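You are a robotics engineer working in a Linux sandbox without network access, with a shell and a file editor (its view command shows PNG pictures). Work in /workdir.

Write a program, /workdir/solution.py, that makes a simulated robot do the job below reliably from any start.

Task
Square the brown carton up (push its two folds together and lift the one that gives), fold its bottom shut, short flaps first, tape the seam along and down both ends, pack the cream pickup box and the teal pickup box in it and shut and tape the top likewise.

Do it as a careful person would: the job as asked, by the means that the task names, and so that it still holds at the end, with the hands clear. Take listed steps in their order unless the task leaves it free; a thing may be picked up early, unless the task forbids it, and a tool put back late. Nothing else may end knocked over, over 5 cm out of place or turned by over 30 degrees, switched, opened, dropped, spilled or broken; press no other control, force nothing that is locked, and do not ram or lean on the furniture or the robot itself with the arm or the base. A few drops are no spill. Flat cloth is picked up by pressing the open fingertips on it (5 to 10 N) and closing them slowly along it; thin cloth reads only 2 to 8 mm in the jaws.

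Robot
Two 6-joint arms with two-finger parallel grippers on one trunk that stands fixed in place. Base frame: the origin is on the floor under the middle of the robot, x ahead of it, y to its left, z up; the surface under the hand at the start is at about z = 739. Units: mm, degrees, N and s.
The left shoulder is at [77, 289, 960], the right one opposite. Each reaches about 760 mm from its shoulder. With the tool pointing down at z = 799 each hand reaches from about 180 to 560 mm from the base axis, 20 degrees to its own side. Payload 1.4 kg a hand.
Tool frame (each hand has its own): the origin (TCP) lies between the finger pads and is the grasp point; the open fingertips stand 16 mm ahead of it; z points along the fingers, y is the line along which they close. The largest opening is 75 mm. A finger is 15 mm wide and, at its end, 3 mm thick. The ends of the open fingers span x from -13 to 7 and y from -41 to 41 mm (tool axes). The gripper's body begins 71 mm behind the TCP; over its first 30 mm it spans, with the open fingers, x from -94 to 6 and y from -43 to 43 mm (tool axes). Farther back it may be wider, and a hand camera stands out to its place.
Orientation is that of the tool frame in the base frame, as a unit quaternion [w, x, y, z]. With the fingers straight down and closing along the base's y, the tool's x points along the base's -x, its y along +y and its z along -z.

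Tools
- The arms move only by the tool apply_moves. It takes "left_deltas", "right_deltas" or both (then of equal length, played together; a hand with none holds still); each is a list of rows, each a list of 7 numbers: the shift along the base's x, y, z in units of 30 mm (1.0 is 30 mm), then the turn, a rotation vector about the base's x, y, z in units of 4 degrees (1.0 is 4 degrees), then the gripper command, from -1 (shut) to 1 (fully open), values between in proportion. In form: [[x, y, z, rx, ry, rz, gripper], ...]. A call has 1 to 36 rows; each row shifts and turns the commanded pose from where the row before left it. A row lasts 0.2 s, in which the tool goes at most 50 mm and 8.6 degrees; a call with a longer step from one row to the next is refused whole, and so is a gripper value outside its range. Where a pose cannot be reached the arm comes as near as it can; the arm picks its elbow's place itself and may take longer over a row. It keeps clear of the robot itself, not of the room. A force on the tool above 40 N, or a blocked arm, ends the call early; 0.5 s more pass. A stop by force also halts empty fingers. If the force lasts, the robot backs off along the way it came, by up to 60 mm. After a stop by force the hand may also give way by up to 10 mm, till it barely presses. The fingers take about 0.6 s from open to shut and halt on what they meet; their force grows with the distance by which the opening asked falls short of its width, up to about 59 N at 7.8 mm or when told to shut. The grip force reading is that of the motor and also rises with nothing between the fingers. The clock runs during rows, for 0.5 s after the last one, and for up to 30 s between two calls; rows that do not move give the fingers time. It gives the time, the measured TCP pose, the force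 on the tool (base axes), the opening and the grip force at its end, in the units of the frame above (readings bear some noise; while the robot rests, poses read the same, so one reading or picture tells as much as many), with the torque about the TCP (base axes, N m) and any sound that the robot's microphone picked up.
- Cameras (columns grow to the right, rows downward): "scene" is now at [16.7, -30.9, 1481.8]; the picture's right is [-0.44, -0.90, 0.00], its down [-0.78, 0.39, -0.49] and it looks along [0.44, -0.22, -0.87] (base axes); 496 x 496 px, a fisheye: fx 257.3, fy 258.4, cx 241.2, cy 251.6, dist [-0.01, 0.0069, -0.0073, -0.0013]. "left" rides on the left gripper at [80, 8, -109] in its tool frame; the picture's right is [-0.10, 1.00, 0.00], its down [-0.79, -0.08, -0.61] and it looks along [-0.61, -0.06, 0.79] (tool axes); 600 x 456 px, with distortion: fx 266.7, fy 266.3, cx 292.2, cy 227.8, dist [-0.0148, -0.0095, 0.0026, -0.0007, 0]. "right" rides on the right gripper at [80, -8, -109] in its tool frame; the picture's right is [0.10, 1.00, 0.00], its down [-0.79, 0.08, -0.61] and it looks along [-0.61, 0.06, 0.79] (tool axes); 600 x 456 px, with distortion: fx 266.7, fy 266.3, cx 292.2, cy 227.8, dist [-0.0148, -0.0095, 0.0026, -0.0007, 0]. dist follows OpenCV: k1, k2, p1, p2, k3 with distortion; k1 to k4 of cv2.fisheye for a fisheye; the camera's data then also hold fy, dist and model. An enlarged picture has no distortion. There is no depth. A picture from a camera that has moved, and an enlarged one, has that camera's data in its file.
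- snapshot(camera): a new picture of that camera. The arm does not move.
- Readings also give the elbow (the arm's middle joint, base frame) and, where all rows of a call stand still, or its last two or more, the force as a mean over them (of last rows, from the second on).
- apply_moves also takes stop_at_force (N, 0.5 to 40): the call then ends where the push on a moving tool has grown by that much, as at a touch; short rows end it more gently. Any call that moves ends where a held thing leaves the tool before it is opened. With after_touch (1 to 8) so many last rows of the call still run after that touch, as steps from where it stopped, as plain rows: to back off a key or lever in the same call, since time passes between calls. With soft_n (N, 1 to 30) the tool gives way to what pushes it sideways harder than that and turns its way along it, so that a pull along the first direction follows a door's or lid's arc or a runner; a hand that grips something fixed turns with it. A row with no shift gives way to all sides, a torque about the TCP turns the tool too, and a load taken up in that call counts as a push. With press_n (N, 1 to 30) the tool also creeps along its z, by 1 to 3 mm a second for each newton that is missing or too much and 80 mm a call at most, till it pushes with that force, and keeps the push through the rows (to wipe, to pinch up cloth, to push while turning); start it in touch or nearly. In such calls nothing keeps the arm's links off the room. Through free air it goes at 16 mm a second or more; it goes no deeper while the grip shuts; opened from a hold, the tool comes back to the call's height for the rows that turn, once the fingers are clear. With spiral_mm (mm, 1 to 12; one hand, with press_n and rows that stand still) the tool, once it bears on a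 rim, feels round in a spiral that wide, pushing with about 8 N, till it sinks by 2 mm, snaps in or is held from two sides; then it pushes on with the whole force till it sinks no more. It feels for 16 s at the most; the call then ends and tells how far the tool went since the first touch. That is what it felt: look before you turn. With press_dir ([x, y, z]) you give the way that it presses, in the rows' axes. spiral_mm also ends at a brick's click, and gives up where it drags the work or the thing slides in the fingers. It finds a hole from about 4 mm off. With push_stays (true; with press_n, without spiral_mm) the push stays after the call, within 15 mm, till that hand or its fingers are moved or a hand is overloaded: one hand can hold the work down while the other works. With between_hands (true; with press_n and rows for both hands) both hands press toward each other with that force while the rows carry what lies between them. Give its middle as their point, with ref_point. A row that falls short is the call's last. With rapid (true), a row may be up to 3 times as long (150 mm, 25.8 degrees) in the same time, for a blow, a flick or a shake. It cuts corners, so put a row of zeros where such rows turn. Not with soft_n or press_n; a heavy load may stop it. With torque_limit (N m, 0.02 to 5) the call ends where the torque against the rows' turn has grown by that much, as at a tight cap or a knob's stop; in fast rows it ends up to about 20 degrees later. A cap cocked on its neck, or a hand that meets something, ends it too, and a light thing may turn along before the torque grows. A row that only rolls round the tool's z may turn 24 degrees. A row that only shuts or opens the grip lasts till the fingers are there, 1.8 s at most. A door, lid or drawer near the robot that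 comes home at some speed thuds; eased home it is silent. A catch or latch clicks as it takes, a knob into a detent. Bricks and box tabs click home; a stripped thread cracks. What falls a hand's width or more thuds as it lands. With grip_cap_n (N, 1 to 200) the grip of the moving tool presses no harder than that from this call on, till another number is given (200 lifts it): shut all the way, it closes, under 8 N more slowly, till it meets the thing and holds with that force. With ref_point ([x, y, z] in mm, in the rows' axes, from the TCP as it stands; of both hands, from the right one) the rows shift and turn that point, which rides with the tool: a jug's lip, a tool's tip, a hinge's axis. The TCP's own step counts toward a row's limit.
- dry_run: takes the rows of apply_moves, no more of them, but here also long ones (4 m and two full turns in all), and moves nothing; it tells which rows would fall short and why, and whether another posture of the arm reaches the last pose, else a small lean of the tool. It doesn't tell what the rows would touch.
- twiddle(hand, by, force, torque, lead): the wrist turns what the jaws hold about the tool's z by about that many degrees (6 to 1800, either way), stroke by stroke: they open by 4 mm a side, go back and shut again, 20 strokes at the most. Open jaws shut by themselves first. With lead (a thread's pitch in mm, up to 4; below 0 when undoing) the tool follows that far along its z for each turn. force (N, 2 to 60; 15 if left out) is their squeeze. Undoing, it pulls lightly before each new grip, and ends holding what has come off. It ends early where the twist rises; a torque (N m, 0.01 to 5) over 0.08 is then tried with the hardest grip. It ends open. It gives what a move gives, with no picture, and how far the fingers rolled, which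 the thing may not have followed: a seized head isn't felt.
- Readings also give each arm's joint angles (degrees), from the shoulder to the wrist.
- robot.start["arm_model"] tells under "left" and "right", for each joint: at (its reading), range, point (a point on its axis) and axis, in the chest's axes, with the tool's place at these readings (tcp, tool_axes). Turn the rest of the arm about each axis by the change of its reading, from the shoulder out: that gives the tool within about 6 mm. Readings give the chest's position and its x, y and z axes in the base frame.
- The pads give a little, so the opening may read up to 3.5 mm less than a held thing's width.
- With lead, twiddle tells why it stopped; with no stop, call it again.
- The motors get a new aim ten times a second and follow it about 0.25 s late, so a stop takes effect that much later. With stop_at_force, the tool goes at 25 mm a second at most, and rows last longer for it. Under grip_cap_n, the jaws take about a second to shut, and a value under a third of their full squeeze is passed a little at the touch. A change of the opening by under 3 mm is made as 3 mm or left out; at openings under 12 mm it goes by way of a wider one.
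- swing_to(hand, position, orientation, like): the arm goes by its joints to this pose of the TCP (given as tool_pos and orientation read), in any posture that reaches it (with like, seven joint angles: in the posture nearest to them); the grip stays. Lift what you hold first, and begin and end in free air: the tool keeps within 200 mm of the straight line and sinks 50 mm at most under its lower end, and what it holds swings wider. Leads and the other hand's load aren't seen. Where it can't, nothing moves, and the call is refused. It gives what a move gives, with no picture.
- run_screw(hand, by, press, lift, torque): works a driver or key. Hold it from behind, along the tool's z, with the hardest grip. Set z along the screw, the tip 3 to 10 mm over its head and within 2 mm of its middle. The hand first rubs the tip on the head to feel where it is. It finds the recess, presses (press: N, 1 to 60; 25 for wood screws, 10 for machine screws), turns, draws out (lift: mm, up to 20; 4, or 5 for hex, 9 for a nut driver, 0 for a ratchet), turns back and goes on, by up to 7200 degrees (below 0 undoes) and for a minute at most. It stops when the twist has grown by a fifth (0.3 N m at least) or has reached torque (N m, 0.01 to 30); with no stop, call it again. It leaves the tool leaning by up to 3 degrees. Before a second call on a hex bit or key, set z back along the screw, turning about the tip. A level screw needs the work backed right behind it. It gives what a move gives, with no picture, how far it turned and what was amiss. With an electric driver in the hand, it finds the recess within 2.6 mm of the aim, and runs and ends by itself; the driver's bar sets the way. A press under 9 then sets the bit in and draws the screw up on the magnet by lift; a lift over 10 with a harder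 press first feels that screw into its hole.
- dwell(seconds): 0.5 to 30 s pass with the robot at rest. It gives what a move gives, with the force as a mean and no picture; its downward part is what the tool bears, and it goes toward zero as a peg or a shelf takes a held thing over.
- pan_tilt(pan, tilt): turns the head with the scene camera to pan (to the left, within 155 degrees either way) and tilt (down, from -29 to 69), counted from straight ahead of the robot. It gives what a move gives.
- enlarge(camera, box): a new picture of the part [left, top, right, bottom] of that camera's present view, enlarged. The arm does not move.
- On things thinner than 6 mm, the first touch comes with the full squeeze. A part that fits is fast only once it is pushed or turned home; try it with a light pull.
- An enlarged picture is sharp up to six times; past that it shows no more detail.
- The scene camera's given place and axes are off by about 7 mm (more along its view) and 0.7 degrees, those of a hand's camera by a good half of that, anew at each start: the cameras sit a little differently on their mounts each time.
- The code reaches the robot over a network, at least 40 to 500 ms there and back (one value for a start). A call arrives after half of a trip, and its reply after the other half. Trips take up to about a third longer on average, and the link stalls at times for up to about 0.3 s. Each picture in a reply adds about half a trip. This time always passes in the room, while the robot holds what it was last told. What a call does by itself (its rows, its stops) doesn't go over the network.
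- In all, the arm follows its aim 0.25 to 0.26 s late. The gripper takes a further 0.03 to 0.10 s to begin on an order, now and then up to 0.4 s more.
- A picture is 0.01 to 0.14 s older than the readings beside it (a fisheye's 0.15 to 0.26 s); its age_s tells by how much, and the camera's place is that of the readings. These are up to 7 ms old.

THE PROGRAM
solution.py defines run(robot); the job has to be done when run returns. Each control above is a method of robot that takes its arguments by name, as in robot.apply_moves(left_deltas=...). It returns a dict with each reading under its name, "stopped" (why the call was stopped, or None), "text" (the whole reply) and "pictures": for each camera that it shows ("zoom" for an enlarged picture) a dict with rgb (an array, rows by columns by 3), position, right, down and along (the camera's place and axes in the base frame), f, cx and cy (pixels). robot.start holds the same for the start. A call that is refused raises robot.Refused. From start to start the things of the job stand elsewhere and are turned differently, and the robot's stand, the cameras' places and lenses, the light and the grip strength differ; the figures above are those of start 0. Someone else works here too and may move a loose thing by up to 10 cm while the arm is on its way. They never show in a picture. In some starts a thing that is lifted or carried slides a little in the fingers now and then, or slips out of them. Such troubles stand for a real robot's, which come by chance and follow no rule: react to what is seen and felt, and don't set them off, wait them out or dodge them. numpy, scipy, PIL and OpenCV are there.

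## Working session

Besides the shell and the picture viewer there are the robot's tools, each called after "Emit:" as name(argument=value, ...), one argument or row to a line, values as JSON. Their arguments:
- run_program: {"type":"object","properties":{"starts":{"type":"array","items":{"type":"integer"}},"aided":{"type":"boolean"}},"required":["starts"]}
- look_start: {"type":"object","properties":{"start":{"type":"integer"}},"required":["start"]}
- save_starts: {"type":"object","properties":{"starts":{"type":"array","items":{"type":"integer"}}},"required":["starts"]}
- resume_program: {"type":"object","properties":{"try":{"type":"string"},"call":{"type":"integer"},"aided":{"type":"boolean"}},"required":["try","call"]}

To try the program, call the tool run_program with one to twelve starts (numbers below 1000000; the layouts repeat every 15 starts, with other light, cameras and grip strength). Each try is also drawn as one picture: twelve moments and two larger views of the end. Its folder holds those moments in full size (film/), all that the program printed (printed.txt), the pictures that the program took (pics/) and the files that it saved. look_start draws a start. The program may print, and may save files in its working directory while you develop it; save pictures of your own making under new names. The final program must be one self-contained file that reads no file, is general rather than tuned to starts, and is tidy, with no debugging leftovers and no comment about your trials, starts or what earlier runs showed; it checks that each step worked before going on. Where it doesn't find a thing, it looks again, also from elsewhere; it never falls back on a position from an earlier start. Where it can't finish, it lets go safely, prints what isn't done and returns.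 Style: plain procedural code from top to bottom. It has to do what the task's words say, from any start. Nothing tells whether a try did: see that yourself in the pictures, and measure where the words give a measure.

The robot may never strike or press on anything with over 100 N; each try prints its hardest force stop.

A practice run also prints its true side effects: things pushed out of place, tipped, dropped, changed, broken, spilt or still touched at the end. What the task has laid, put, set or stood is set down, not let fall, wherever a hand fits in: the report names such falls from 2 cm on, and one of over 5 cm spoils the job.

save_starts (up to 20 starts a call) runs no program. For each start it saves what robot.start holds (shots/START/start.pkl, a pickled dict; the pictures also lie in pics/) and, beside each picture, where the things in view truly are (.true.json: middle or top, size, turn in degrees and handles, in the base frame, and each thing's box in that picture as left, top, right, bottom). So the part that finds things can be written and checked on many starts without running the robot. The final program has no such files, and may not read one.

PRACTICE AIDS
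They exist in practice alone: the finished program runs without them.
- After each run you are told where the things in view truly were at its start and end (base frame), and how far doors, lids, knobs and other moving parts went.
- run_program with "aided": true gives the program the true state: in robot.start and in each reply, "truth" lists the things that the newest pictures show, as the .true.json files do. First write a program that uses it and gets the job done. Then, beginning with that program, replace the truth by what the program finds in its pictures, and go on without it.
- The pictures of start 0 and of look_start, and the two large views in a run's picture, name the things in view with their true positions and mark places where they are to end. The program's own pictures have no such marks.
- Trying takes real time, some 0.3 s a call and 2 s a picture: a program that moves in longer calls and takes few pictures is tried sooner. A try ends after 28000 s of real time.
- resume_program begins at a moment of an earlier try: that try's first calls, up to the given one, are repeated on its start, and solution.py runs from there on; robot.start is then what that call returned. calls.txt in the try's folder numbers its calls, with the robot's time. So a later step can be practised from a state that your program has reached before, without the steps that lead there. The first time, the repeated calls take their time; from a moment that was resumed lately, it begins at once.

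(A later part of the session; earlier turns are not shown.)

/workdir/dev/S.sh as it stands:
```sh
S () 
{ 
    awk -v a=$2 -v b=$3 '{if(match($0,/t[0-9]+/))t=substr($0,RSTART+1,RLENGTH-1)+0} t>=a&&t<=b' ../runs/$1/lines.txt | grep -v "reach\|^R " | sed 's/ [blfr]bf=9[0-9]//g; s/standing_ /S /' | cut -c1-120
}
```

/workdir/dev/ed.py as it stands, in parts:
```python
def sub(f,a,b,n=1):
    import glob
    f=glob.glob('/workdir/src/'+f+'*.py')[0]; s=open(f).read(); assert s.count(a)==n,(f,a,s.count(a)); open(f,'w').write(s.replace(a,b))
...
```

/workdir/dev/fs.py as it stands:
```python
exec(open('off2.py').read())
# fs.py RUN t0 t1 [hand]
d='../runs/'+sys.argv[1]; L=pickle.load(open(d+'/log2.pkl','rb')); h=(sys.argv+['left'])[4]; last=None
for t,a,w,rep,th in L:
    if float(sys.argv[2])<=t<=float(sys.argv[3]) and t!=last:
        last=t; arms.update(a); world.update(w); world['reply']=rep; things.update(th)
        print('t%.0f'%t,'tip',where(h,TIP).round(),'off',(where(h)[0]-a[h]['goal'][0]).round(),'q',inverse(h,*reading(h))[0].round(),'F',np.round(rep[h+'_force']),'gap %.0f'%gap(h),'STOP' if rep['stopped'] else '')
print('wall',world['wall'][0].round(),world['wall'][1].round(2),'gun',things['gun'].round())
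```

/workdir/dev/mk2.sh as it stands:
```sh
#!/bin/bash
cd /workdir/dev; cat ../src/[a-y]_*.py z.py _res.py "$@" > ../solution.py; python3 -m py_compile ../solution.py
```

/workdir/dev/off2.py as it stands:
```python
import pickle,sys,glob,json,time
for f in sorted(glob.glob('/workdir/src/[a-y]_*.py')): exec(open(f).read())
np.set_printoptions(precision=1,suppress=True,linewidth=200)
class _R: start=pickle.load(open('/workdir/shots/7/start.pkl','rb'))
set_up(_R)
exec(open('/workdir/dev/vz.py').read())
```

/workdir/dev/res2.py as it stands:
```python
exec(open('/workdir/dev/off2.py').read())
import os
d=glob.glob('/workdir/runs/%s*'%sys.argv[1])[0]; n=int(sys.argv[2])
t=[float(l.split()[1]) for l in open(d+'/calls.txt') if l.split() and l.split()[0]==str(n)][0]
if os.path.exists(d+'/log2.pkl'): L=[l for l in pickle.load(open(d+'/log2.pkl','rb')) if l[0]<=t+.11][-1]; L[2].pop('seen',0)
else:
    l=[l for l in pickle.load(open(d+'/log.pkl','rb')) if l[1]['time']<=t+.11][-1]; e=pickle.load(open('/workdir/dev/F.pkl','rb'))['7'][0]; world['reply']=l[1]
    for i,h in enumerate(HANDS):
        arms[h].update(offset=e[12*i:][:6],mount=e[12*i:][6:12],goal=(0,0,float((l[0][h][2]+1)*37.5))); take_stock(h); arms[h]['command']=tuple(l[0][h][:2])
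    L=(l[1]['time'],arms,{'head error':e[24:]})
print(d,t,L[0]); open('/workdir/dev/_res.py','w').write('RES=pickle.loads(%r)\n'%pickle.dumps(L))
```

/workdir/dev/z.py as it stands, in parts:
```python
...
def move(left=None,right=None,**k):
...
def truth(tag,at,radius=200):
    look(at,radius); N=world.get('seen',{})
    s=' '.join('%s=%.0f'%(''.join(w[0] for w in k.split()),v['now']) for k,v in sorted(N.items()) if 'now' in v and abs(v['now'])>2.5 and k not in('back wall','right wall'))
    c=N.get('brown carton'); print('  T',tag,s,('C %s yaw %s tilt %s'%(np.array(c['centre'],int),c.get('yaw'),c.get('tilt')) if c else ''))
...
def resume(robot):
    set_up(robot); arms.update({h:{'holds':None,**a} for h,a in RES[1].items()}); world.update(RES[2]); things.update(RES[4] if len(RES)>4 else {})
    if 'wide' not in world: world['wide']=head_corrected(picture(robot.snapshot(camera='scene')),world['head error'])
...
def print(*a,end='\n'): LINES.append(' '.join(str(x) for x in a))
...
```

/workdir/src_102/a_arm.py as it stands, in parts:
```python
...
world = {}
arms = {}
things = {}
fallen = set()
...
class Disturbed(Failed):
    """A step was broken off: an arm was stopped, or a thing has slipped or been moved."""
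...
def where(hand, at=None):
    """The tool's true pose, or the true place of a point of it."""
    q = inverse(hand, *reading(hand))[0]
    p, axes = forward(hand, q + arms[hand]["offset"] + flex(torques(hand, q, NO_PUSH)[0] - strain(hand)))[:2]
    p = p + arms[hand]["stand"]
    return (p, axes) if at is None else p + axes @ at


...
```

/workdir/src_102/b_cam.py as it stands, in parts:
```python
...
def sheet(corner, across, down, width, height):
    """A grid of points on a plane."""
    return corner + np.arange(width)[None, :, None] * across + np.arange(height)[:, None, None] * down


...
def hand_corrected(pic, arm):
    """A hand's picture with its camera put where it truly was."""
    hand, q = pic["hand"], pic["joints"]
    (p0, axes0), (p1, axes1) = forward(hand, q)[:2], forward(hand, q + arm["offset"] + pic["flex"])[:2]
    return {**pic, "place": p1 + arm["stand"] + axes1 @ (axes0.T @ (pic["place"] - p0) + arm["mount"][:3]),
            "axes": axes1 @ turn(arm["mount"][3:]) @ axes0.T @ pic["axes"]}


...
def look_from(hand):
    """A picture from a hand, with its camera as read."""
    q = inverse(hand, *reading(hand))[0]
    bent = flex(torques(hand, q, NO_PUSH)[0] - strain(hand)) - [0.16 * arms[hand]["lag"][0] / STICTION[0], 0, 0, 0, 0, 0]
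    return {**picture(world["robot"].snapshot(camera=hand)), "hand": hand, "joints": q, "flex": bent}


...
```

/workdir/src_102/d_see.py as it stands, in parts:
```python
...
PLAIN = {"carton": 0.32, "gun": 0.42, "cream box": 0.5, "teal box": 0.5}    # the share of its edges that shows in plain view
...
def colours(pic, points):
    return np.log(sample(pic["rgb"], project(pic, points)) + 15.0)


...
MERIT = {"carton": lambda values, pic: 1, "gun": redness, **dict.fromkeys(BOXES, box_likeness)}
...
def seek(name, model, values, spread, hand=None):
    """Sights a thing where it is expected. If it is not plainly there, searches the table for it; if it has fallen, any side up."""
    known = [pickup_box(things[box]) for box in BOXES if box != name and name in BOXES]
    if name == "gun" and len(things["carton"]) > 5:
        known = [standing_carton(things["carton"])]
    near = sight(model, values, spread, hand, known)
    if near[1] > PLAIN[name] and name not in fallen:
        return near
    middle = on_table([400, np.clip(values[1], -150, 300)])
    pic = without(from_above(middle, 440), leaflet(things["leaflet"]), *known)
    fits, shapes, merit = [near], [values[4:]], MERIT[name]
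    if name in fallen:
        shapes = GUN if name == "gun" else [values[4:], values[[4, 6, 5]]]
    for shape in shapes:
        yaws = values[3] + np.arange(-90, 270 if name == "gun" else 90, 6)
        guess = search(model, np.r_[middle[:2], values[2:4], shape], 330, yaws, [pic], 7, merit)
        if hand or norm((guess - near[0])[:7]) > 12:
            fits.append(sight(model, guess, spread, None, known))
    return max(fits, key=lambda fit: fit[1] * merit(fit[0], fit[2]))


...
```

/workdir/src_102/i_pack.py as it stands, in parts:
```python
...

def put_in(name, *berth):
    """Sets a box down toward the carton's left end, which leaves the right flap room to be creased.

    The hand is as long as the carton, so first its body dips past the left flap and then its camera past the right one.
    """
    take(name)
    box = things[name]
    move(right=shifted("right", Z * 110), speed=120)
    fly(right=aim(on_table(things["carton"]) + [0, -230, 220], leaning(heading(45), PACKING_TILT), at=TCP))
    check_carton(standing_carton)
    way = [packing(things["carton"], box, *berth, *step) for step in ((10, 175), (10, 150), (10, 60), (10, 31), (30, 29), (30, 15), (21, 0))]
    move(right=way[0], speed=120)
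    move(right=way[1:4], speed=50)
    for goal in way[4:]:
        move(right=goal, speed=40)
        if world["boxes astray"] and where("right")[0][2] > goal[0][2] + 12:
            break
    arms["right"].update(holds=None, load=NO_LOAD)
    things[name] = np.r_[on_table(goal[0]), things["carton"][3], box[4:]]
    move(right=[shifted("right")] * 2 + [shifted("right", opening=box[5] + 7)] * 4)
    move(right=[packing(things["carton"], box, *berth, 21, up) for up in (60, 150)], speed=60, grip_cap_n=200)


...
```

```bash
cd /workdir; cat src/g_fold.py
```

```text
# ---------------------------------------------------------------- turning the standing carton and folding its flaps
# The left hand works on the flaps at the positive end and side of the carton's axes, the right hand on the others.

FOR_TAPING = 62, 31    # the y and the yaw at which both arms reach all along the seam


def carton_axes(values):
    return heading(values[3]), heading(values[3] + 90)


def see_flaps(expected, doubtful):
    """Measures the standing carton and the angles of its upper flaps, trying every angle for the doubtful ones."""
    values = np.r_[things["carton"][:5], expected, things["carton"][9:]]
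    values, _, pic = seek("carton", standing_carton, values, [5, 5, 0, 3, 2] + [5] * 4 + [1] * 4)

    def support(option):
        evidence, count = ratings(standing_carton, option, np.zeros((1, len(option))), [pic], 3)
        return evidence[0] - 0.25 * count

    for i in doubtful:
        values = max((np.r_[values[:i], angle, values[i + 1:]] for angle in range(-30, 112, 2)), key=support)
    things["carton"] = values
    return measure("carton", standing_carton, [2, 2, 0, 1, 1] + [2] * 8)[5:9]


def on_end_walls(line, out=0, squeeze=0, back=0):
    """The outsides of both hands' fingertips where a line meets the end walls, or drawn back and up.

    A line is x, y, z, yaw and how far the hands are turned about it.
    """
    along, across = carton_axes(line)
    grip = []
    for inward, toward in ((-along, -Y), (along, heading(75 + line[3] / 6))):
        axes = turn(line[4] * along) @ frame(leaning(toward, 52)[:, 2], across)
        grip.append(aim(line[:3] - inward * (LENGTH / 2 + BOARD + 2 + out) + (Z * (line[2] < on_table(line)[2] + 90) - axes[:, 2]) * back, axes, 0, inward * squeeze))
    return grip


def carry_by_end_walls(model, lines, squeeze):
    """Takes the carton between the fingertips on the first line and leaves it on the last."""
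    fly(**dict(zip(HANDS, on_end_walls(lines[0] * [1, 1, 1, 1, 0], 25, back=70))))
    check_carton(model)
    move_both([on_end_walls(lines[0], 15)])
    move_both([on_end_walls(lines[0], 0, force) for force in (2, 5, squeeze)], speed=40)
    move_both([on_end_walls(line, 0, squeeze) for line in lines], speed=50)
    move_both([on_end_walls(lines[-1]), on_end_walls(lines[-1], 20), on_end_walls(lines[-1] * [1, 1, 1, 1, 0], 30, back=70)], speed=100)
    park(*HANDS)


def astride_short_flap(hand, line, opening, up=0):
    along, across = carton_axes(line)
    return aim(line[:3] + along * SIDE[hand] * (LENGTH + BOARD) / 2 + Z * (85 + up), leaning(-across, 48), opening, at=TCP)


def carry_by_flaps(lines):
    """Takes the carton by its upright short flaps; while it is open at both ends, a squeeze would fold it flat again."""
    fly(**{hand: astride_short_flap(hand, lines[0], 40, 65) for hand in HANDS})
    check_carton(standing_carton)
    steps = [(lines[0], 40)] + [(line, 0) for line in lines[:1] * 4 + lines] + [(lines[-1], 40)] * 4 + [(lines[-1], 40, 65)]
    move(**{hand: [astride_short_flap(hand, *step) for step in steps] for hand in HANDS}, speed=60)
    park(*HANDS)


def turn_carton(y, yaw, slack=18):
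    """Carries the standing carton to y in the middle of the table, and turns it."""
    carried = 0
    for _ in range(8):
        start, limp = things["carton"][:4], things["carton"][5:].max() < 60
        goal = np.r_[work_place(y)[:2], start[2], yaw + (yaw - start[3]) / 20]
        if norm(goal[:2] - start[:2]) < slack + 2 * carried and abs(yaw - start[3]) < 2 + slack / 8 + carried:
            return
        lines = [np.r_[start + s * (goal - start), 0] + [0, 0, 15 if 0 < s < 1 else 10, 0, 0] for s in np.linspace(0, 1, 7)]
        if attempt(carry_by_flaps, lines) if limp else attempt(carry_by_end_walls, standing_carton, lines, 9):
            things["carton"], carried = np.r_[goal, things["carton"][4:]], carried + 1
        measure("carton", standing_carton, [6, 6, 0, 4, 2] + [2] * 8)
    raise Failed("the carton could not be turned")


def on_short_flap(hand, values, inward_by, up, push=0, tilt=35, aside_by=12):
    """The fingertips at a place counted from a short flap's hinge."""
    out, aside = SIDE[hand] * np.array(carton_axes(values))
    spot = values[:3] + out * (LENGTH / 2 - inward_by) + aside * aside_by + Z * (SHORT_HINGE + up)
    return aim(spot, leaning(-out, tilt), 0, -unit(out * up + Z * inward_by) * push)


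def spread_long_flaps(values):
    """Bends both long flaps a little outward, since one that leans in blocks the short ones."""
    steps = [(50, 130, 40), (95, 130, 45), (95, 62, 45), (95, 58, 90), (95, 58, 90), (95, 62, 45), (95, 130, 45), (50, 130, 40)]
    paths = {hand: [on_short_flap(hand, values, inward_by, up, aside_by=aside) for inward_by, up, aside in steps] for hand in HANDS}
    fly(**{hand: path[0] for hand, path in paths.items()})
    check_carton(standing_carton)
    move(**paths, speed=60)
    park(*HANDS)


def bend_short_flaps(values, seconds):
    """Bends both short flaps far down, so that they spring back to about level. Packed boxes stop the left one early."""
    arc = [(22, 53, 4), (38, 50, 4), (55, 30, 4), (61, 0, 4), (53, -28, 4, 37), (41, -45, 4, 29), (25, -52, 4, 18), (9, -55, 4, 9)]
    arcs = {"left": arc[:5] + arc[4:5] * 3 if world["taped ends"] else arc, "right": arc}
    fly(**{hand: on_short_flap(hand, values, -30, 110) for hand in HANDS})
    check_carton(standing_carton)
    move(**{hand: on_short_flap(hand, values, -30, 55) for hand in HANDS})
    move(**{hand: on_short_flap(hand, values, 22, 53, 2) for hand in HANDS}, speed=50)
    if norm((where("left", TIP) - where("right", TIP))[:2]) > LENGTH + 1:
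        raise Disturbed("the short flaps are blocked")
    move(**{hand: [on_short_flap(hand, values, *step) for step in arcs[hand]] for hand in HANDS}, speed=60)
    wait(seconds)
    move(**{hand: [on_short_flap(hand, values, *step[:2], 0, *step[3:]) for step in arcs[hand][:1:-1] + [(30, 70), (-30, 120)]]
            for hand in HANDS}, speed=60)
    park(*HANDS)


def fold_short_flaps():
    due = np.array([62 if world["taped ends"] else 100, 100])
    for tries in range(5):
        turn_carton(0, 90, 40)
        if not attempt(bend_short_flaps, things["carton"], 0.5 + tries):
            if see_flaps(things["carton"][5:9], (5, 6))[2:].max() > 5 - 2 * tries:
                attempt(spread_long_flaps, things["carton"])
                see_flaps([*things["carton"][5:7], 0, 0], ())
        elif (see_flaps([*due, *things["carton"][7:9]], (5, 6))[:2] > 0.65 * due).all():
            things["carton"][5:7] = np.maximum(things["carton"][5:7], 2 * due - 100)
            return
    raise Failed("the short flaps would not stay folded")


def long_hinge(hand, values):
    """The point of the hinge at which a hand works on its long flap, and the way from there to the seam."""
    along, inward = heading(values[3]), -SIDE[hand] * heading(values[3] + 90)
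    return values[:3] + along * 44 * world["taped ends"] - inward * (WIDTH + BOARD) / 2 + Z * LONG_HINGE, inward


def on_long_flap(hand, values, angle, push=0, radius=55):
    """The fingertips on the outside of a long flap that stands at an angle."""
    hinge, inward = long_hinge(hand, values)
    way, face = Z * cos(angle) + inward * sin(angle), inward * cos(angle) - Z * sin(angle)
    axes = leaning(turn((-10, -40)[HANDS.index(hand)] * Z) @ inward, np.interp(angle, [-30, 0, 20, 60], [55, 70, 70, 42]))
    slope = np.interp(angle, [6, 45, 85], [0, 40, 85])
    return aim(hinge + way * radius - face * 5, axes, 0, (inward * cos(slope) - Z * sin(slope)) * push)


def bend_long_flaps(hands, values, step, slips, **goals):
    """Pushes long flaps over by one more step, and notes in `slips` how to steer the slippery fingertips back to their place."""
    if not step:
        move(**{hand: [on_long_flap(hand, values, -35, 0, 60), on_long_flap(hand, values, -15)] for hand in hands})
    radii = {}
    for hand in hands:
        rest = values[7 + HANDS.index(hand)]
        angle = max(step, rest + min(step, 22))
        radii[hand] = np.interp(angle, [20, 60], [55, 48])
        goals[hand] = on_long_flap(hand, values, angle, np.interp(angle - rest, [-2, 6, 40], [0, 3.5, 8.5]), radii[hand] - slips[hand])
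    move(**goals, speed=60)
    for hand in hands:
        radius = norm(where(hand, TIP) - long_hinge(hand, values)[0])
        slips[hand] = np.clip(slips[hand] + 0.9 * (radius - radii[hand]), -20, 20)
        if not 22 < radius < 72:
            raise Disturbed("the fingertips have slid off a long flap")


def leave_long_flaps(values):
    """Eases the fingertips off the long flaps and lifts them clear."""
    paths = {}
    for hand in HANDS:
        hinge, inward = long_hinge(hand, values)
        tip = where(hand, TIP) - hinge
        angle = np.degrees(np.arctan2(tip @ inward, tip[2]))
        paths[hand] = [on_long_flap(hand, values, angle - 15, 0, norm(tip)), on_long_flap(hand, values, 15, 0, 95),
                       on_long_flap(hand, values, -25, 0, 105)]
    move(**paths, speed=50)


def trap_short_flap(values, slips):
    """Folds the right long flap over the left short one and keeps it pressed down.

    Meanwhile one left finger holds the short flap down and the other backs the carton up.
    """
    hinge, inward = long_hinge("left", values)
    axes = leaning(heading(values[3]), 0)

    def astride(up, out, push=0):
        return aim(hinge + Z * up - inward * out, axes, 44, inward * push - Z * (up < 0), TIP - 22 * inward @ axes)

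    fly(left=astride(110, 22), right=on_long_flap("right", values, -30, 0, 100))
    check_carton(standing_carton)
    move(left=[astride(-8, 22), astride(-8, 3)], speed=60)
    for step in range(0, 66, 6):
        bend_long_flaps(["right"], values, step, slips, left=astride(-8, 2, np.interp(step, [0, 12, 36, 60], [1, 5, 5, 1])))
    move(left=[astride(-8, 12), astride(110, 22)], speed=100)
    fly(left=on_long_flap("left", values, -30, 0, 100))
    for step in range(66, 90, 6):
        bend_long_flaps(["right"], values, step, slips)
    move(right=on_long_flap("right", values, 88, 15, 48 - slips["right"]), speed=40)


def crease_long_flaps(values):
    slips, one_by_one = dict.fromkeys(HANDS, 0), world["taped ends"] and values[7] < 12
    if one_by_one:
        trap_short_flap(values, slips)
    else:
        fly(**{hand: on_long_flap(hand, values, -30, 0, 100) for hand in HANDS})
        check_carton(standing_carton)
    for step in range(0, 90, 6):
        bend_long_flaps(["left"] if one_by_one else HANDS, values, step, slips)
    wait(12)
    leave_long_flaps(values)
    park(*HANDS)


def fold_long_flaps():
    """Creases both long flaps, so that they stay about half shut."""
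    for _ in range(8):
        if things["carton"][7:9].min() > 35:
            return
        turn_carton(*FOR_TAPING)
        values = things["carton"]
        see_flaps([92, 92, 46, 46] if attempt(crease_long_flaps, values) else values[5:9], (7, 8))
    raise Failed("the long flaps would not stay folded")
```

```bash
cd /workdir/dev; . S.sh; S 103_start51 625 915 | grep -v "^  !!\|reach" | cut -c1-170 | head -50; cat m3.py
```

```text
t631 #83 S 380 -1 791 91 90 0 -0 3 0 89 91 89 91 0.38 lw=90
t631 #84 pickup_bo 376 -300 745 18 99 53 35 0.60 
t631 #85 pickup_bo 376 -300 745 18 99 53 35 0.60 
> t631 put_in cream box
t641 #87 pickup_bo 377 -299 744 18 99 53 35 0.60 
t654 #88 S 380 -1 791 91 90 0 -0 2 0 88 91 89 92 0.37
t676 #90 S 392 28 791 94 89 0 1 5 -3 89 91 88 92 0.36 lw=90
t676 #91 S 392 28 791 94 90 0 1 5 -2 89 91 88 92 0.35 lw=90
t676 #92 pickup_bo 513 -272 741 57 99 53 34 0.83 
t676 #93 pickup_bo 513 -272 741 57 99 53 34 0.85 
> t676 carry_by_end_walls 
t686 #95 S 392 28 791 94 89 -0 1 5 -2 89 91 88 92 0.34 lw=90
t700 #96 S 378 -0 791 91 89 -0 1 5 -3 89 91 88 93 0.36 lw=90
> t700 put_in teal box
t704 #97 pickup_bo 512 -272 741 56 99 53 34 0.76 
t716 #98 S 378 0 791 91 90 -0 1 5 -2 88 91 88 93 0.36
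t739 #100 S 375 1 791 93 89 -1 -1 5 0 89 91 88 92 0.34 lw=90
t739 #101 S 376 1 791 93 89 -1 -1 5 0 89 92 88 93 0.35 lw=90
> t739 settle_boxes 
t745 #102 S 375 1 791 93 89 -1 -1 5 0 89 92 88 93 0.34 lw=90
t766 #103 S 367 7 791 95 90 -2 0 2 -3 89 92 88 93 0.36 lw=90
t766 #104 S 367 7 791 95 90 -1 -0 3 -3 88 92 88 94 0.36 lw=90
> t766 bend_short_flaps 
t773 #105 S 367 7 791 95 90 -1 -1 3 -3 88 92 88 94 0.35 lw=90
t793 #106 S 367 7 791 95 90 72 100 3 -5 88 92 89 93 0.38 ltf=74 lw=90 rtf=76
t793 #107 S 367 7 791 95 90 75 74 2 -5 88 91 88 94 0.42 ltf=74 lw=90 rtf=76
> t793 carry_by_end_walls 
t801 #108 S 367 7 791 95 90 74 100 3 -5 89 91 88 93 0.36 ltf=74 lw=90 rtf=76
t817 #109 S 384 59 791 31 89 74 100 1 -1 88 92 90 93 0.37 ltf=74 lw=90 rtf=76
> t817 crease_long_flaps 
> t817 trap_short_flap 
t823 #110 S 383 59 791 31 90 73 100 1 -1 88 93 90 93 0.38 ltf=74 lw=90 rtf=76
t891 #111 S 340 113 791 29 91 97 89 47 43 89 93 90 93 0.24 ltf=74 lw=90 rtf=76
t891 #113 S 328 76 791 -60 92 95 85 42 51 88 93 90 93 0.27 ltf=74 lw=90 rtf=76
t891 #114 S 328 75 791 -60 91 95 84 84 52 88 92 90 94 0.29 ltf=74 lw=90 rtf=76
t891 #116 S 339 116 791 -149 90 95 84 85 52 89 92 91 94 0.24 ltf=74 lw=90 rtf=76
t891 #117 lying_gun 298 518 743 -29 0 0.57 T -28 0 z777
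> t891 carry_by_end_walls 
t913 #119 S 328 76 791 -60 91 95 84 84 52 88 92 90 94 0.24 ltf=74 lw=90 rtf=76
t913 #121 S 410 158 791 -149 93 94 85 84 52 88 92 90 94 0.26 ltf=74 lw=90 rtf=76
!!! back_out t913 the carton has moved
exec(open('/workdir/dev/off2.py').read())
P=pics_of(sys.argv[1]); cols,w=int(sys.argv[2]),int(sys.argv[3]); o=[]
for i in map(int,sys.argv[4:]):
    p=P[i]; im=p['rgb'].copy(); f=p.get('fit') or (P[i+1].get('fit') if p['by'] in HANDS and i+1<len(P) else None)
    if f: draw(p,f[2],im)
    cv2.putText(im,'%d t%.0f %s'%(i%len(P),p['time'],p['by']),(3,18),0,.7,(255,255,0),2); o.append(im)
tile(o,cols,w)
```

```bash
cd /workdir/dev; python3 m3.py 103_start51 3 400 99 107 110 111 113 116; python3 fs.py 103_start51 823 890 | cut -c1-150 | awk 'NR%3==0' | head -30
```

```text
t830 tip [392. 123. 828.] off [-3. -3. -0.] q [-22.  34.  91.  53.  -2. -54.] F [-1.  0.  1.] gap 44 
t833 tip [393. 125. 828.] off [-2. -1. -0.] q [-22.  34.  91.  53.  -2. -54.] F [-3.  4.  1.] gap 45 
t836 tip [392. 127. 828.] off [-3.  0. -0.] q [-22.  34.  91.  54.  -2. -54.] F [-4.  6. -2.] gap 45 
t839 tip [380. 141. 827.] off [-14.  14.  -1.] q [-22.  34.  91.  57.  -0. -53.] F [-2.  5.  0.] gap 45 
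t846 tip [356. 188. 920.] off [-1. -2.  0.] q [  2.  -7. 133.  27. -53.  58.] F [2. 1. 1.] gap 0 
t850 tip [356. 189. 920.] off [-1. -1.  0.] q [  2.  -7. 133.  27. -53.  58.] F [1. 0. 0.] gap 0 
t853 tip [380. 155. 896.] off [ 5. -4.  8.] q [ -1.  -0. 140.  -0. -58.  48.] F [0. 1. 2.] gap 0 
t856 tip [393. 129. 895.] off [ 6. -9. 14.] q [ -3.   6. 145. -26. -63.  37.] F [1. 1. 3.] gap 0 
t859 tip [401. 121. 886.] off [ 10. -11.  18.] q [ -7.   7. 140. -16. -57.  40.] F [-1.  2.  5.] gap 0 
t862 tip [395. 112. 859.] off [-2. -9. -7.] q [-14.   9. 131.   3. -42.  43.] F [-2.  1. -0.] gap 0 
t864 tip [399. 102. 845.] off [ -9.  -2. -17.] q [-20.  15. 121.  14. -32.  41.] F [-0.  0.  0.] gap 0 
t867 tip [400. 102. 822.] off [-17.  12. -24.] q [-21.  18. 121.  13. -29.  40.] F [-1.  2.  4.] gap 0 
```

View /workdir/m.png

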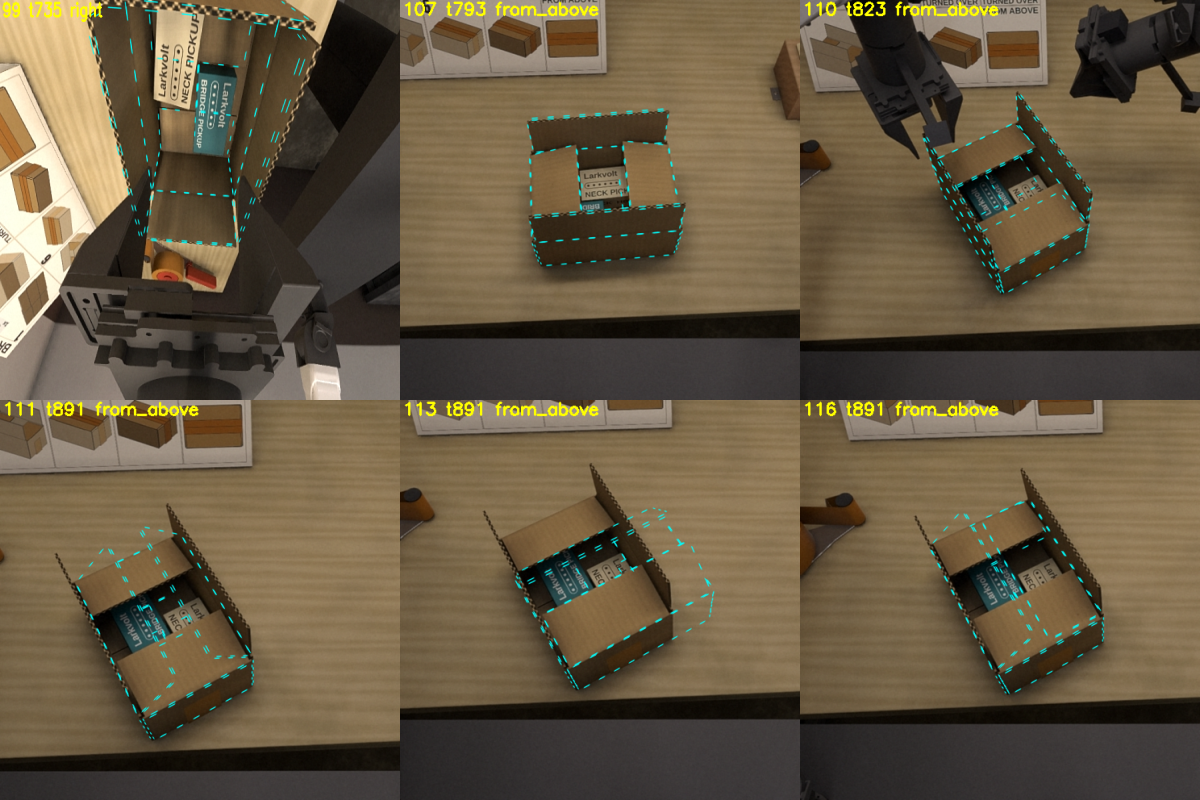

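```bash
cd /workdir/dev; python3 m3.py 103_start51 3 420 88 89 90; python3 fs.py 103_start51 645 675 right | cut -c1-150; grep -n "t6[4-7]" ../runs/103_start51/lines.txt | grep "!!" | cut -c1-200
```

```text
t646 tip [ 383. -295.  760.] off [ 0.  2. -0.] q [ -1.  25. 124.  17.   5. -14.] F [-1. -1.  1.] gap 75 
t650 tip [ 381. -295.  759.] off [-1.  2. -2.] q [ -1.  25. 125.  16.   5. -14.] F [-0. -0.  1.] gap 53 
t652 tip [ 384. -295.  870.] off [ 1.  2. -1.] q [ -1.  11. 113.  41.   5. -14.] F [-1. -1. -3.] gap 52 
t654 tip [ 386. -227.  947.] off [ 1. -0. -1.] q [ 12.   9.  97.  60.   8. -28.] F [ 1. -0. -2.] gap 52 
t658 tip [409.  11. 944.] off [ 1. -5.  2.] q [ 41.  44.  45.  79.  11. -45.] F [-4. -3. -3.] gap 52 
t662 tip [414.  16. 805.] off [ 0.  0. -1.] q [ 46.  36.  94.  24.  -2. -43.] F [-1. -0. -1.] gap 52 
t663 tip [414.  34. 804.] off [ 1. -2.  1.] q [ 48.  39.  89.  27.  -3. -42.] F [-1. -2. -1.] gap 52 
t664 tip [419.  32. 800.] off [ 5. -4. 11.] q [ 48.  40.  90.  25.  -5. -42.] F [-1. -2.  4.] gap 52 
t666 tip [419.  28. 789.] off [ 6.  1. 15.] q [ 47.  40.  93.  22.  -5. -43.] F [-1.  2.  6.] gap 52 
t668 tip [419.  26. 789.] off [ 5. -0. 14.] q [ 47.  40.  93.  22.  -5. -43.] F [-2. -0.  6.] gap 60 
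t671 tip [409.  27. 917.] off [ 0. -0.  1.] q [ 42.  46.  48.  74.  10. -44.] F [-4. -3. -2.] gap 60 
t672 tip [382. -16. 933.] off [ 1. -2.  0.] q [ 41.  31.  69.  68.  11. -45.] F [0. 1. 0.] gap 74 
wall [425. 709. 743.] [-0.  1.  0.] gun [298. 517. 743. -29.   0.]
```

View /workdir/m.png

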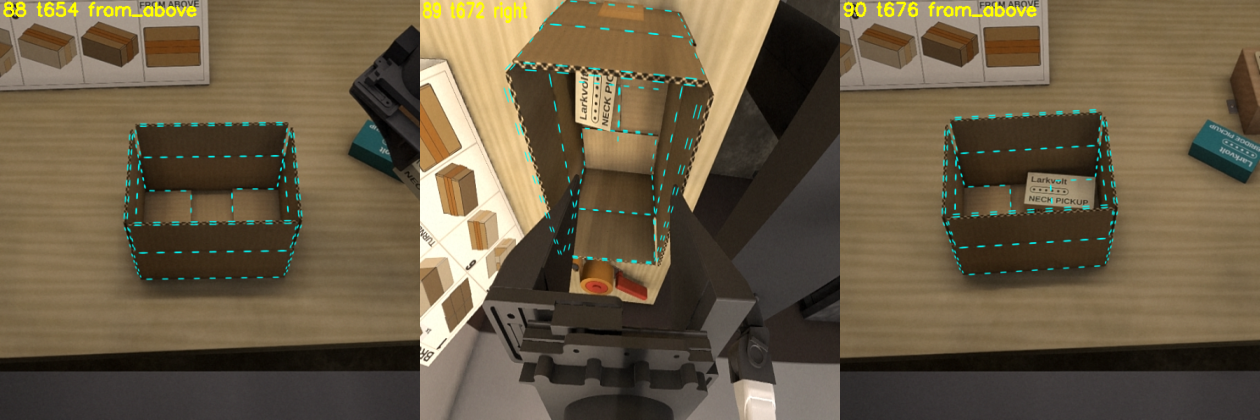

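```bash
cd /workdir/dev; grep -E " 6(5[3-9]|6[0-9])\.[0-9] s" ../runs/103_start51/calls.txt | tr '\n' ';'; cat > f23.py <<'EOF'
def main(robot):
    resume(robot); look_from('right'); print({k:(np.round(v['centre']),v.get('yaw'),v.get('tilt')) for k,v in world['seen'].items() if 'box' in k or k in('inside','brown carton')})
    truth('',things['carton'][:3],200); print({k:(np.round(v['centre']),v.get('yaw'),v.get('tilt')) for k,v in world['seen'].items() if 'box' in k or k in('inside','brown carton')})
EOF
C=$(grep -E " 66[12]\.[0-9] s" ../runs/103_start51/calls.txt | head -1 | cut -d' ' -f1); echo call $C; python3 res2.py 103_start51 $C; ./mk2.sh f23.py
```

```text
307 653.6 s apply_moves;308 653.8 s enlarge;309 658.2 s apply_moves;310 661.9 s apply_moves;311 663.2 s apply_moves;312 664.3 s apply_moves;313 665.6 s apply_moves;314 667.5 s apply_moves;call 310
/workdir/runs/103_start51 661.9 661.9
```

Emit:
resume_program(
  try="103_start51",
  call=310,
  aided=true,
)

```text
start 51: the program ran to its end; ended at 662 s after 1 calls; force stops 0; side effects: neck box is still touched; picture: runs/104_start51/film.png
truly, at the start (base frame, mm): cream pickup box middle [389.0, -229.0, 766.0], turned -162.0 degrees; brown carton inside top [372.0, 163.0, 822.0], turned -76.0 degrees; teal pickup box middle [500.0, -225.0, 766.0], turned 55.0 degrees; brown carton left bottom flap middle [328.0, 184.0, 756.0], turned to 0.0 degrees (shut 90.0, open 0.0); brown carton left wall middle [403.0, 202.0, 756.0], turned to 2.0 degrees (shut 90.0, open 0.0); brown carton front bottom flap middle [331.0, 153.0, 750.0], turned to 0.0 degrees (shut 90.0, open 0.0); brown carton left top flap middle [478.0, 220.0, 756.0], turned to 0.0 degrees (shut 90.0,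 open 0.0); brown carton front top flap middle [489.0, 192.0, 750.0], turned to 0.0 degrees (shut 90.0, open 0.0); brown carton back bottom flap middle [364.0, 17.0, 759.0], turned to 0.0 degrees (shut 90.0, open 0.0); brown carton back wall middle [443.0, 37.0, 759.0], turned to 178.0 degrees (shut 90.0, open 0.0); brown carton back top flap middle [522.0, 56.0, 759.0], turned to 0.0 degrees (shut 90.0, open 0.0); red tape gun middle [405.0, 518.0, 777.0], turned -8.0 degrees; carton leaflet middle [758.0, 216.0, 881.0], turned -88.0 degrees; green jack plug middle [556.0, -353.0, 790.0], turned -88.0 degrees
truly, at the end (base frame, mm): brown carton middle [473.0, 17.0, 796.0], turned -86.0 degrees; cream pickup box middle [417.0, -36.0, 841.0], turned -104.0 degrees; brown carton inside top [401.0, 12.0, 756.0], turned -86.0 degrees; teal pickup box middle [523.0, -274.0, 766.0], turned 56.0 degrees; brown carton front top flap middle [472.0, 17.0, 877.0], turned to 0.9 degrees (shut 90.0, open 0.0); brown carton front bottom flap middle [437.0, 15.0, 750.0], turned to 90.6 degrees (shut 90.0, open 0.0); brown carton right bottom flap middle [406.0, -53.0, 756.0], turned to 93.7 degrees (shut 90.0, open 0.0); brown carton back bottom flap middle [365.0, 11.0, 750.0], turned to 90.0 degrees (shut 90.0, open 0.0); brown carton back wall middle [329.0, 8.0, 796.0], turned to 89.6 degrees (shut 90.0, open 0.0); brown carton right wall middle [408.0, -89.0, 796.0], turned to 90.4 degrees (shut 90.0, open 0.0); brown carton left bottom flap middle [396.0, 79.0, 756.0], turned to 92.9 degrees (shut 90.0, open 0.0); brown carton back top flap middle [330.0, 8.0, 877.0], turned to 0.7 degrees (shut 90.0, open 0.0); brown carton right top flap middle [408.0, -90.0, 873.0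], turned to -1.5 degrees (shut 90.0, open 0.0); brown carton left wall middle [394.0, 114.0, 796.0], turned to 90.4 degrees (shut 90.0, open 0.0); brown carton left top flap middle [394.0, 114.0, 873.0], turned to 0.0 degrees (shut 90.0, open 0.0); red tape gun middle [396.0, 487.0, 777.0], turned -28.0 degrees
truly, parts that move: brown carton left bottom flap turns from 90 (shut) to 0 (open) degrees: 0 at the start, 0 to 168.2 on the way, 92.9 at the end; brown carton left wall turns from 90 (shut) to 0 (open) degrees: 2 at the start, 2 to 135 on the way, 90.4 at the end; brown carton front bottom flap turns from 90 (shut) to 0 (open) degrees: 0 at the start, 0 to 90.6 on the way, 90.6 at the end; brown carton left top flap turns from 90 (shut) to 0 (open) degrees: 0 at the start, 0 to 0 on the way, 0 at the end; brown carton front top flap turns from 90 (shut) to 0 (open) degrees: 0 at the start, -2.4 to 1.1 on the way, 0.9 at the end; brown carton back bottom flap turns from 90 (shut) to 0 (open) degrees: 0 at the start, -1.2 to 90.1 on the way, 90 at the end; brown carton back wall turns from 90 (shut) to 0 (open) degrees: 178 at the start, 45 to 178 on the way, 89.6 at the end; brown carton back top flap turns from 90 (shut) to 0 (open) degrees: 0 at the start, 0 to 5.5 on the way, 0.7 at the end
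,v.get('yaw'),v.get('tilt')) for k,v in world['seen'].items() if 'box' in k or k in('inside','brown carton')})
                                                          ~^^^^^^^^^^
KeyError: 'centre'
```

```bash
cd /workdir/dev; python3 - <<'EOF'
import cv2,glob,numpy as np
f=sorted(glob.glob('../runs/104_start51/pics/*.png')); print(f)
a=cv2.imread('../runs/104_start51/film.png'); print(a.shape)
cv2.imwrite('../m.png',a[600:])
EOF
sed -n '/^def send/,/^def move_both/p' ../src/a_arm.py
```

```text
['../runs/104_start51/pics/355_right.png']
(1000, 1280, 3)
def send(rows, **options):
    """Plays rows of apply_moves. Returns whether all of them ran."""
    for first in range(0, len(next(iter(rows.values()))), 36):
        part = {hand: np.array(rows[hand][first:first + 36]) for hand in rows}
        reply = world["reply"] = world["robot"].apply_moves(**{hand + "_deltas": part[hand].tolist() for hand in part}, **options)
        if reply["stopped"]:
            after_stop(reply["stopped"], all(hand in rows and arms[hand]["goal"][3].any() for hand in HANDS))
            return False
        if "out of reach" in reply["text"] or "would meet" in reply["text"]:
            for hand in rows:
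                take_stock(hand, arms[hand]["goal"][3])
            return False
        for hand in rows:
            for row in part[hand]:
                p, axes = arms[hand]["command"]
                arms[hand]["command"] = p + row[:3] * 30, turn(row[3:6] * 4) @ axes
    return True


def after_stop(why, squeezing):
    """Notes where a lost thing fell. Only hands that seem blocked by the thing between them may go on."""
    for hand, arm in arms.items():
        take_stock(hand)
        if arm["holds"] and "left the tool" in why and hand + " hand" in why:
            (name, grasp), (p, axes) = arm["holds"], where(hand)
            swing, values = axes @ grasp[1].T, things[name]
            things[name] = np.r_[on_table(p + swing @ (values[:3] - grasp[0])), azimuth(swing @ heading(values[3])), values[4:]]
            arm.update(holds=None, load=NO_LOAD)
            take_stock(hand)
            fallen.add(name)
    if not (squeezing and "blocked (hand on" in why):
        raise Disturbed("an arm " + why)


def take_stock(hand, push=NO_PUSH):
    """Starts the bookkeeping of a hand afresh from its readings."""
    arm, q = arms[hand], inverse(hand, *reading(hand))[0]
    arm.update(command=forward(hand, q + GIVE * torques(hand, q, push)[1])[:2], lag=np.zeros(6), motor=q)
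    arm["goal"] = (*where(hand), arm["goal"][2], push)


def move(left=None, right=None, speed=150, rate=36, **options):
    """Takes the hands through waypoints in step. After one that they cannot reach, they go on to the next."""
    paths = {hand: path if isinstance(path, list) else [path] for hand, path in zip(HANDS, (left, right)) if path}
    last = {hand: arms[hand]["command"] for hand in paths}
    rows = {hand: [] for hand in paths}
    for i in range(max(len(path) for path in paths.values())):
        legs = {}
        for hand, path in paths.items():
            a, b = arms[hand]["goal"], path[min(i, len(path) - 1)]
            b = arms[hand]["goal"] = (b[0], b[1], a[2] if b[2] is None else b[2], b[3])
            legs[hand] = a, b, turn_of(b[1] @ a[1].T)
        count = max(1 + int(5 * max(norm(b[0] - a[0]) / speed, norm(twist) / rate, norm(b[3][:3] - a[3][:3]) / 16))
                    for a, b, twist in legs.values())
        for s in np.arange(1, count + 1) / count:
            steps = {}
            for hand, (a, b, twist) in legs.items():
                p, axes = command_for(hand, a[0] + s * (b[0] - a[0]), turn(s * twist) @ a[1], a[3] + s * (b[3] - a[3]))
                steps[hand] = np.r_[(p - last[hand][0]) / 30, turn_of(axes @ last[hand][1].T) / 4]
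                last[hand] = p, axes
            parts = max(1 + int(max(norm(step[:3]) / 1.6, norm(step[3:]) / 2.1)) for step in steps.values())
            for hand, step in steps.items():
                rows[hand] += [np.r_[step / parts, np.clip(legs[hand][1][2] / 37.5 - 1, -1, 1)]] * parts
    if not send(rows, **options):
        lead = max(paths, key=lambda hand: len(paths[hand]))
        passed = 1 + np.argmin([norm(waypoint[0] - where(lead)[0]) for waypoint in paths[lead]])
        if passed < len(paths[lead]):
            move(**{hand: path[passed:] or path[-1] for hand, path in paths.items()}, speed=speed, rate=rate, **options)


def move_both(pairs, **how):
```

View /workdir/m.png

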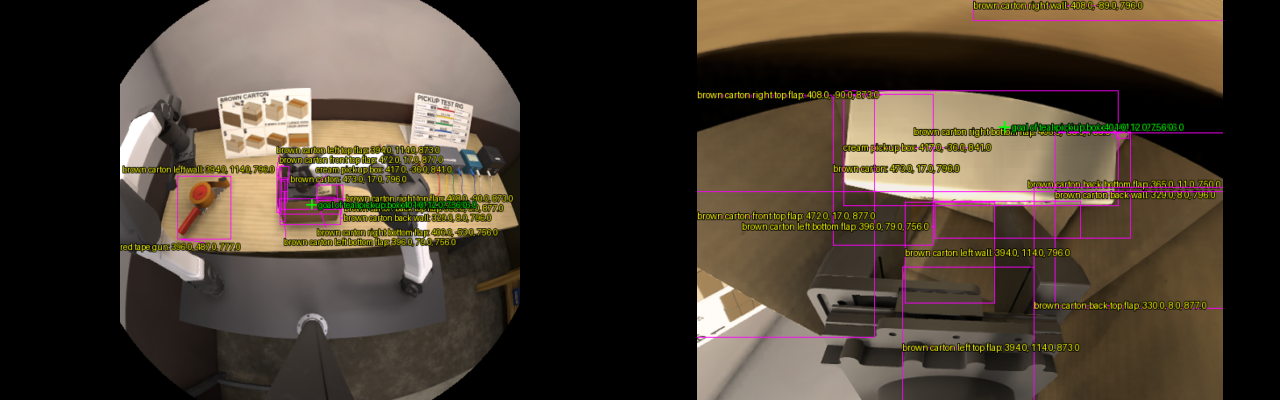

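```bash
cd /workdir/dev; grep -n -A8 "^def sheet\|^def sample\|^def look_from\|^def hand_corrected" ../src/b_cam.py | cut -c1-170; python3 - <<'EOF'
from ed import *
sub("i","def put_in(name, *berth):",'''def held_print(margin=0):
    """How the top of the held box looks to the right hand, between its fingers and its camera."""
    p, axes = where("right")
    points = sheet(p + axes @ [10 - margin, -20 - margin, 0], axes[:, 0], axes[:, 1], 32 + 2 * margin, 40 + 2 * margin)
    return cv2.blur(np.float32(colours(hand_corrected(look_from("right"), arms["right"]), points)[..., 1]), (3, 3))


def check_hold(name, first_print):
    likeness = cv2.matchTemplate(held_print(12), first_print, cv2.TM_CCOEFF_NORMED).max()
    if likeness < 0.6 and first_print.std() > 0.1:
        fallen.add(name)
        raise Disturbed("the %s has slid in the fingers" % name)


def put_in(name, *berth):''')
sub("i","    box = things[name]\n    move(right=shifted","    box, first_print = things[name], held_print()\n    move(right=shifted")
sub("i","""    move(right=way[0], speed=120)
    move(right=way[1:4], speed=50)
""","""    for part, speed in ((way[0], 120), (way[1:3], 50)):
        move(right=part, speed=speed)
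        check_hold(name, first_print)
""")
sub("i","for goal in way[4:]:","for goal in way[3:]:")
sub("g",'''    values = np.r_[things["carton"][:5], expected, things["carton"][9:]]
    values, _, pic = seek("carton", standing_carton, values, [5, 5, 0, 3, 2] + [5] * 4 + [1] * 4)
''','''    before, fits = things["carton"], []
    for flaps in (expected, before[5:9]):
        fits.append(seek("carton", standing_carton, np.r_[before[:5], flaps, before[9:]], [5, 5, 0, 3, 2] + [5] * 4 + [1] * 4))
        if fits[0][1] > PLAIN["carton"]:
            break
    values, _, pic = max(fits, key=lambda fit: fit[1])
''')
sub("d",'''yaws = values[3] + np.arange(-90, 270 if name == "gun" else 90, 6)''','''yaws = values[3] + np.arange(-most_turn, most_turn, 6)''')
sub("d",'''fits, shapes, merit = [near], [values[4:]], MERIT[name]''','''fits, shapes, merit, most_turn = [near], [values[4:]], MERIT[name], {"gun": 180, "carton": 54}.get(name, 90)''')
EOF
sed -n 45,90p z.py | cut -c1-220; grep -E " 6(4[0-9]|5[0-3])\.[0-9] s" ../runs/103_start51/calls.txt | tr '\n' ';'
```

```text
30:def sample(image, pixels):
31-    pixels = pixels.astype(np.float32)
32-    return cv2.remap(image, pixels[..., 0], pixels[..., 1], cv2.INTER_LINEAR)
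33-
34-
35:def sheet(corner, across, down, width, height):
36-    """A grid of points on a plane."""
37-    return corner + np.arange(width)[None, :, None] * across + np.arange(height)[:, None, None] * down
38-
39-
40-def head_corrected(pic, error):
41-    return {**pic, "place": pic["place"] + error[:3], "axes": turn(error[3:]) @ pic["axes"]}
42-
43-
44:def hand_corrected(pic, arm):
45-    """A hand's picture with its camera put where it truly was."""
46-    hand, q = pic["hand"], pic["joints"]
47-    (p0, axes0), (p1, axes1) = forward(hand, q)[:2], forward(hand, q + arm["offset"] + pic["flex"])[:2]
48-    return {**pic, "place": p1 + arm["stand"] + axes1 @ (axes0.T @ (pic["place"] - p0) + arm["mount"][:3]),
49-            "axes": axes1 @ turn(arm["mount"][3:]) @ axes0.T @ pic["axes"]}
50-
51-
52-def look(at, radius):
--
61:def look_from(hand):
62-    """A picture from a hand, with its camera as read."""
63-    q = inverse(hand, *reading(hand))[0]
64-    bent = flex(torques(hand, q, NO_PUSH)[0] - strain(hand)) - [0.16 * arms[hand]["lag"][0] / STICTION[0], 0, 0, 0, 0, 0]
65-    return {**picture(world["robot"].snapshot(camera=hand)), "hand": hand, "joints": q, "flex": bent}
66-
67-
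68-# ---------------------------------------------------------------- calibration
69-
def measure(*a):
    v=_measure(*a); _log(); return v
def resume(robot):
    set_up(robot); arms.update({h:{'holds':None,**a} for h,a in RES[1].items()}); world.update(RES[2]); things.update(RES[4] if len(RES)>4 else {})
    if 'wide' not in world: world['wide']=head_corrected(picture(robot.snapshot(camera='scene')),world['head error'])
def run(robot):
    try: main(robot)
    finally: pickle.dump(LOG,open('log2.pkl','wb')); pickle.dump(PICS,open('pics.pkl','wb'))
_sight=sight
def sight(model,*a):
    v,s,p=_sight(model,*a); FITS.append((len(PICS)-1,model.__name__,v)); N=world.get('seen') or {}
    tr=' '.join('%s=%.0f'%(''.join(w[0] for w in k.split()),x['now']) for k,x in sorted(N.items()) if 'now' in x and abs(x['now'])>2.5 and k not in('back wall','right wall')) if 'carton' in model.__name__ else ' '.join('
    PICS[-1]['fit']=(model.__name__,v.copy(),model(v)); LINES.append('t%.0f #%d %s %s %.2f %s'%(world['reply']['time'],len(PICS)-1,model.__name__[:9],' '.join('%.0f'%x for x in v),s,tr)); return v,s,p
FITS=[]; LINES=[]
_look_from=look_from
def look_from(hand):
    p=_look_from(hand)
    if 'table' in world: PICS.append({**hand_corrected(p,arms[hand]),'time':world['reply']['time'],'by':hand})
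    return p
import builtins
def print(*a,end='\n'): LINES.append(' '.join(str(x) for x in a))
def run(robot):
    try: main(_Robot(robot)); builtins.print([l for l in LINES if l.startswith(('Stopped','The carton'))])
    except Exception as e: LINES.append(traceback.format_exc()[-700:] if not isinstance(e,Failed) else 'FAILED %s'%e); builtins.print(LINES[-1][-200:])
    finally:
        for p in PICS: p.pop('edges',0)
        pickle.dump(LOG,open('log2.pkl','wb')); pickle.dump(PICS,open('pics.pkl','wb')); open('lines.txt','w').write('\n'.join(LINES)+'\n')
_survey=survey
def survey(V):
    pickle.dump((V,arms,{k:world[k] for k in('wide','head error','chest')},TR,None),open('cal.pkl','wb')); _survey(V); look(np.array([400,100,740.]),720); print(*[v[:4].astype(int) for k,v in things.items()],world['table
def _trace(n):
    f=globals()[n]
    def g(*a,**k):
        print('> t%.0f %s %s'%(world['reply']['time'],n,a[0] if a and isinstance(a[0],str) else '')); r=f(*a,**k)
        if n=='see_gun': print('gun',things['held gun'])
        _log(); return r
    globals()[n]=g
for _n in 'poke carry slide part_layers overbend raise_near_end bend_short_flaps trap_short_flap crease_long_flaps hold_shut take_gun see_gun put_gun_down seam_taped turn_over carry_by_end_walls carry_by_flaps put_in rol
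_tt=tape_tint
def tape_tint(*a):
    r=_tt(*a); print('tape',(r*100).astype(int)); return r
_bo=back_out
def back_out(*a):
    print('!!! back_out t%.0f'%world['reply']['time'],str(sys.exc_info()[1])[:60]); _bo(*a)
_si=seen_inside
def seen_inside(*a):
301 641.3 s apply_moves;302 641.4 s snapshot;303 644.5 s apply_moves;304 646.0 s apply_moves;305 650.0 s apply_moves;306 651.6 s apply_moves;307 653.6 s apply_moves;308 653.8 s enlarge;
```

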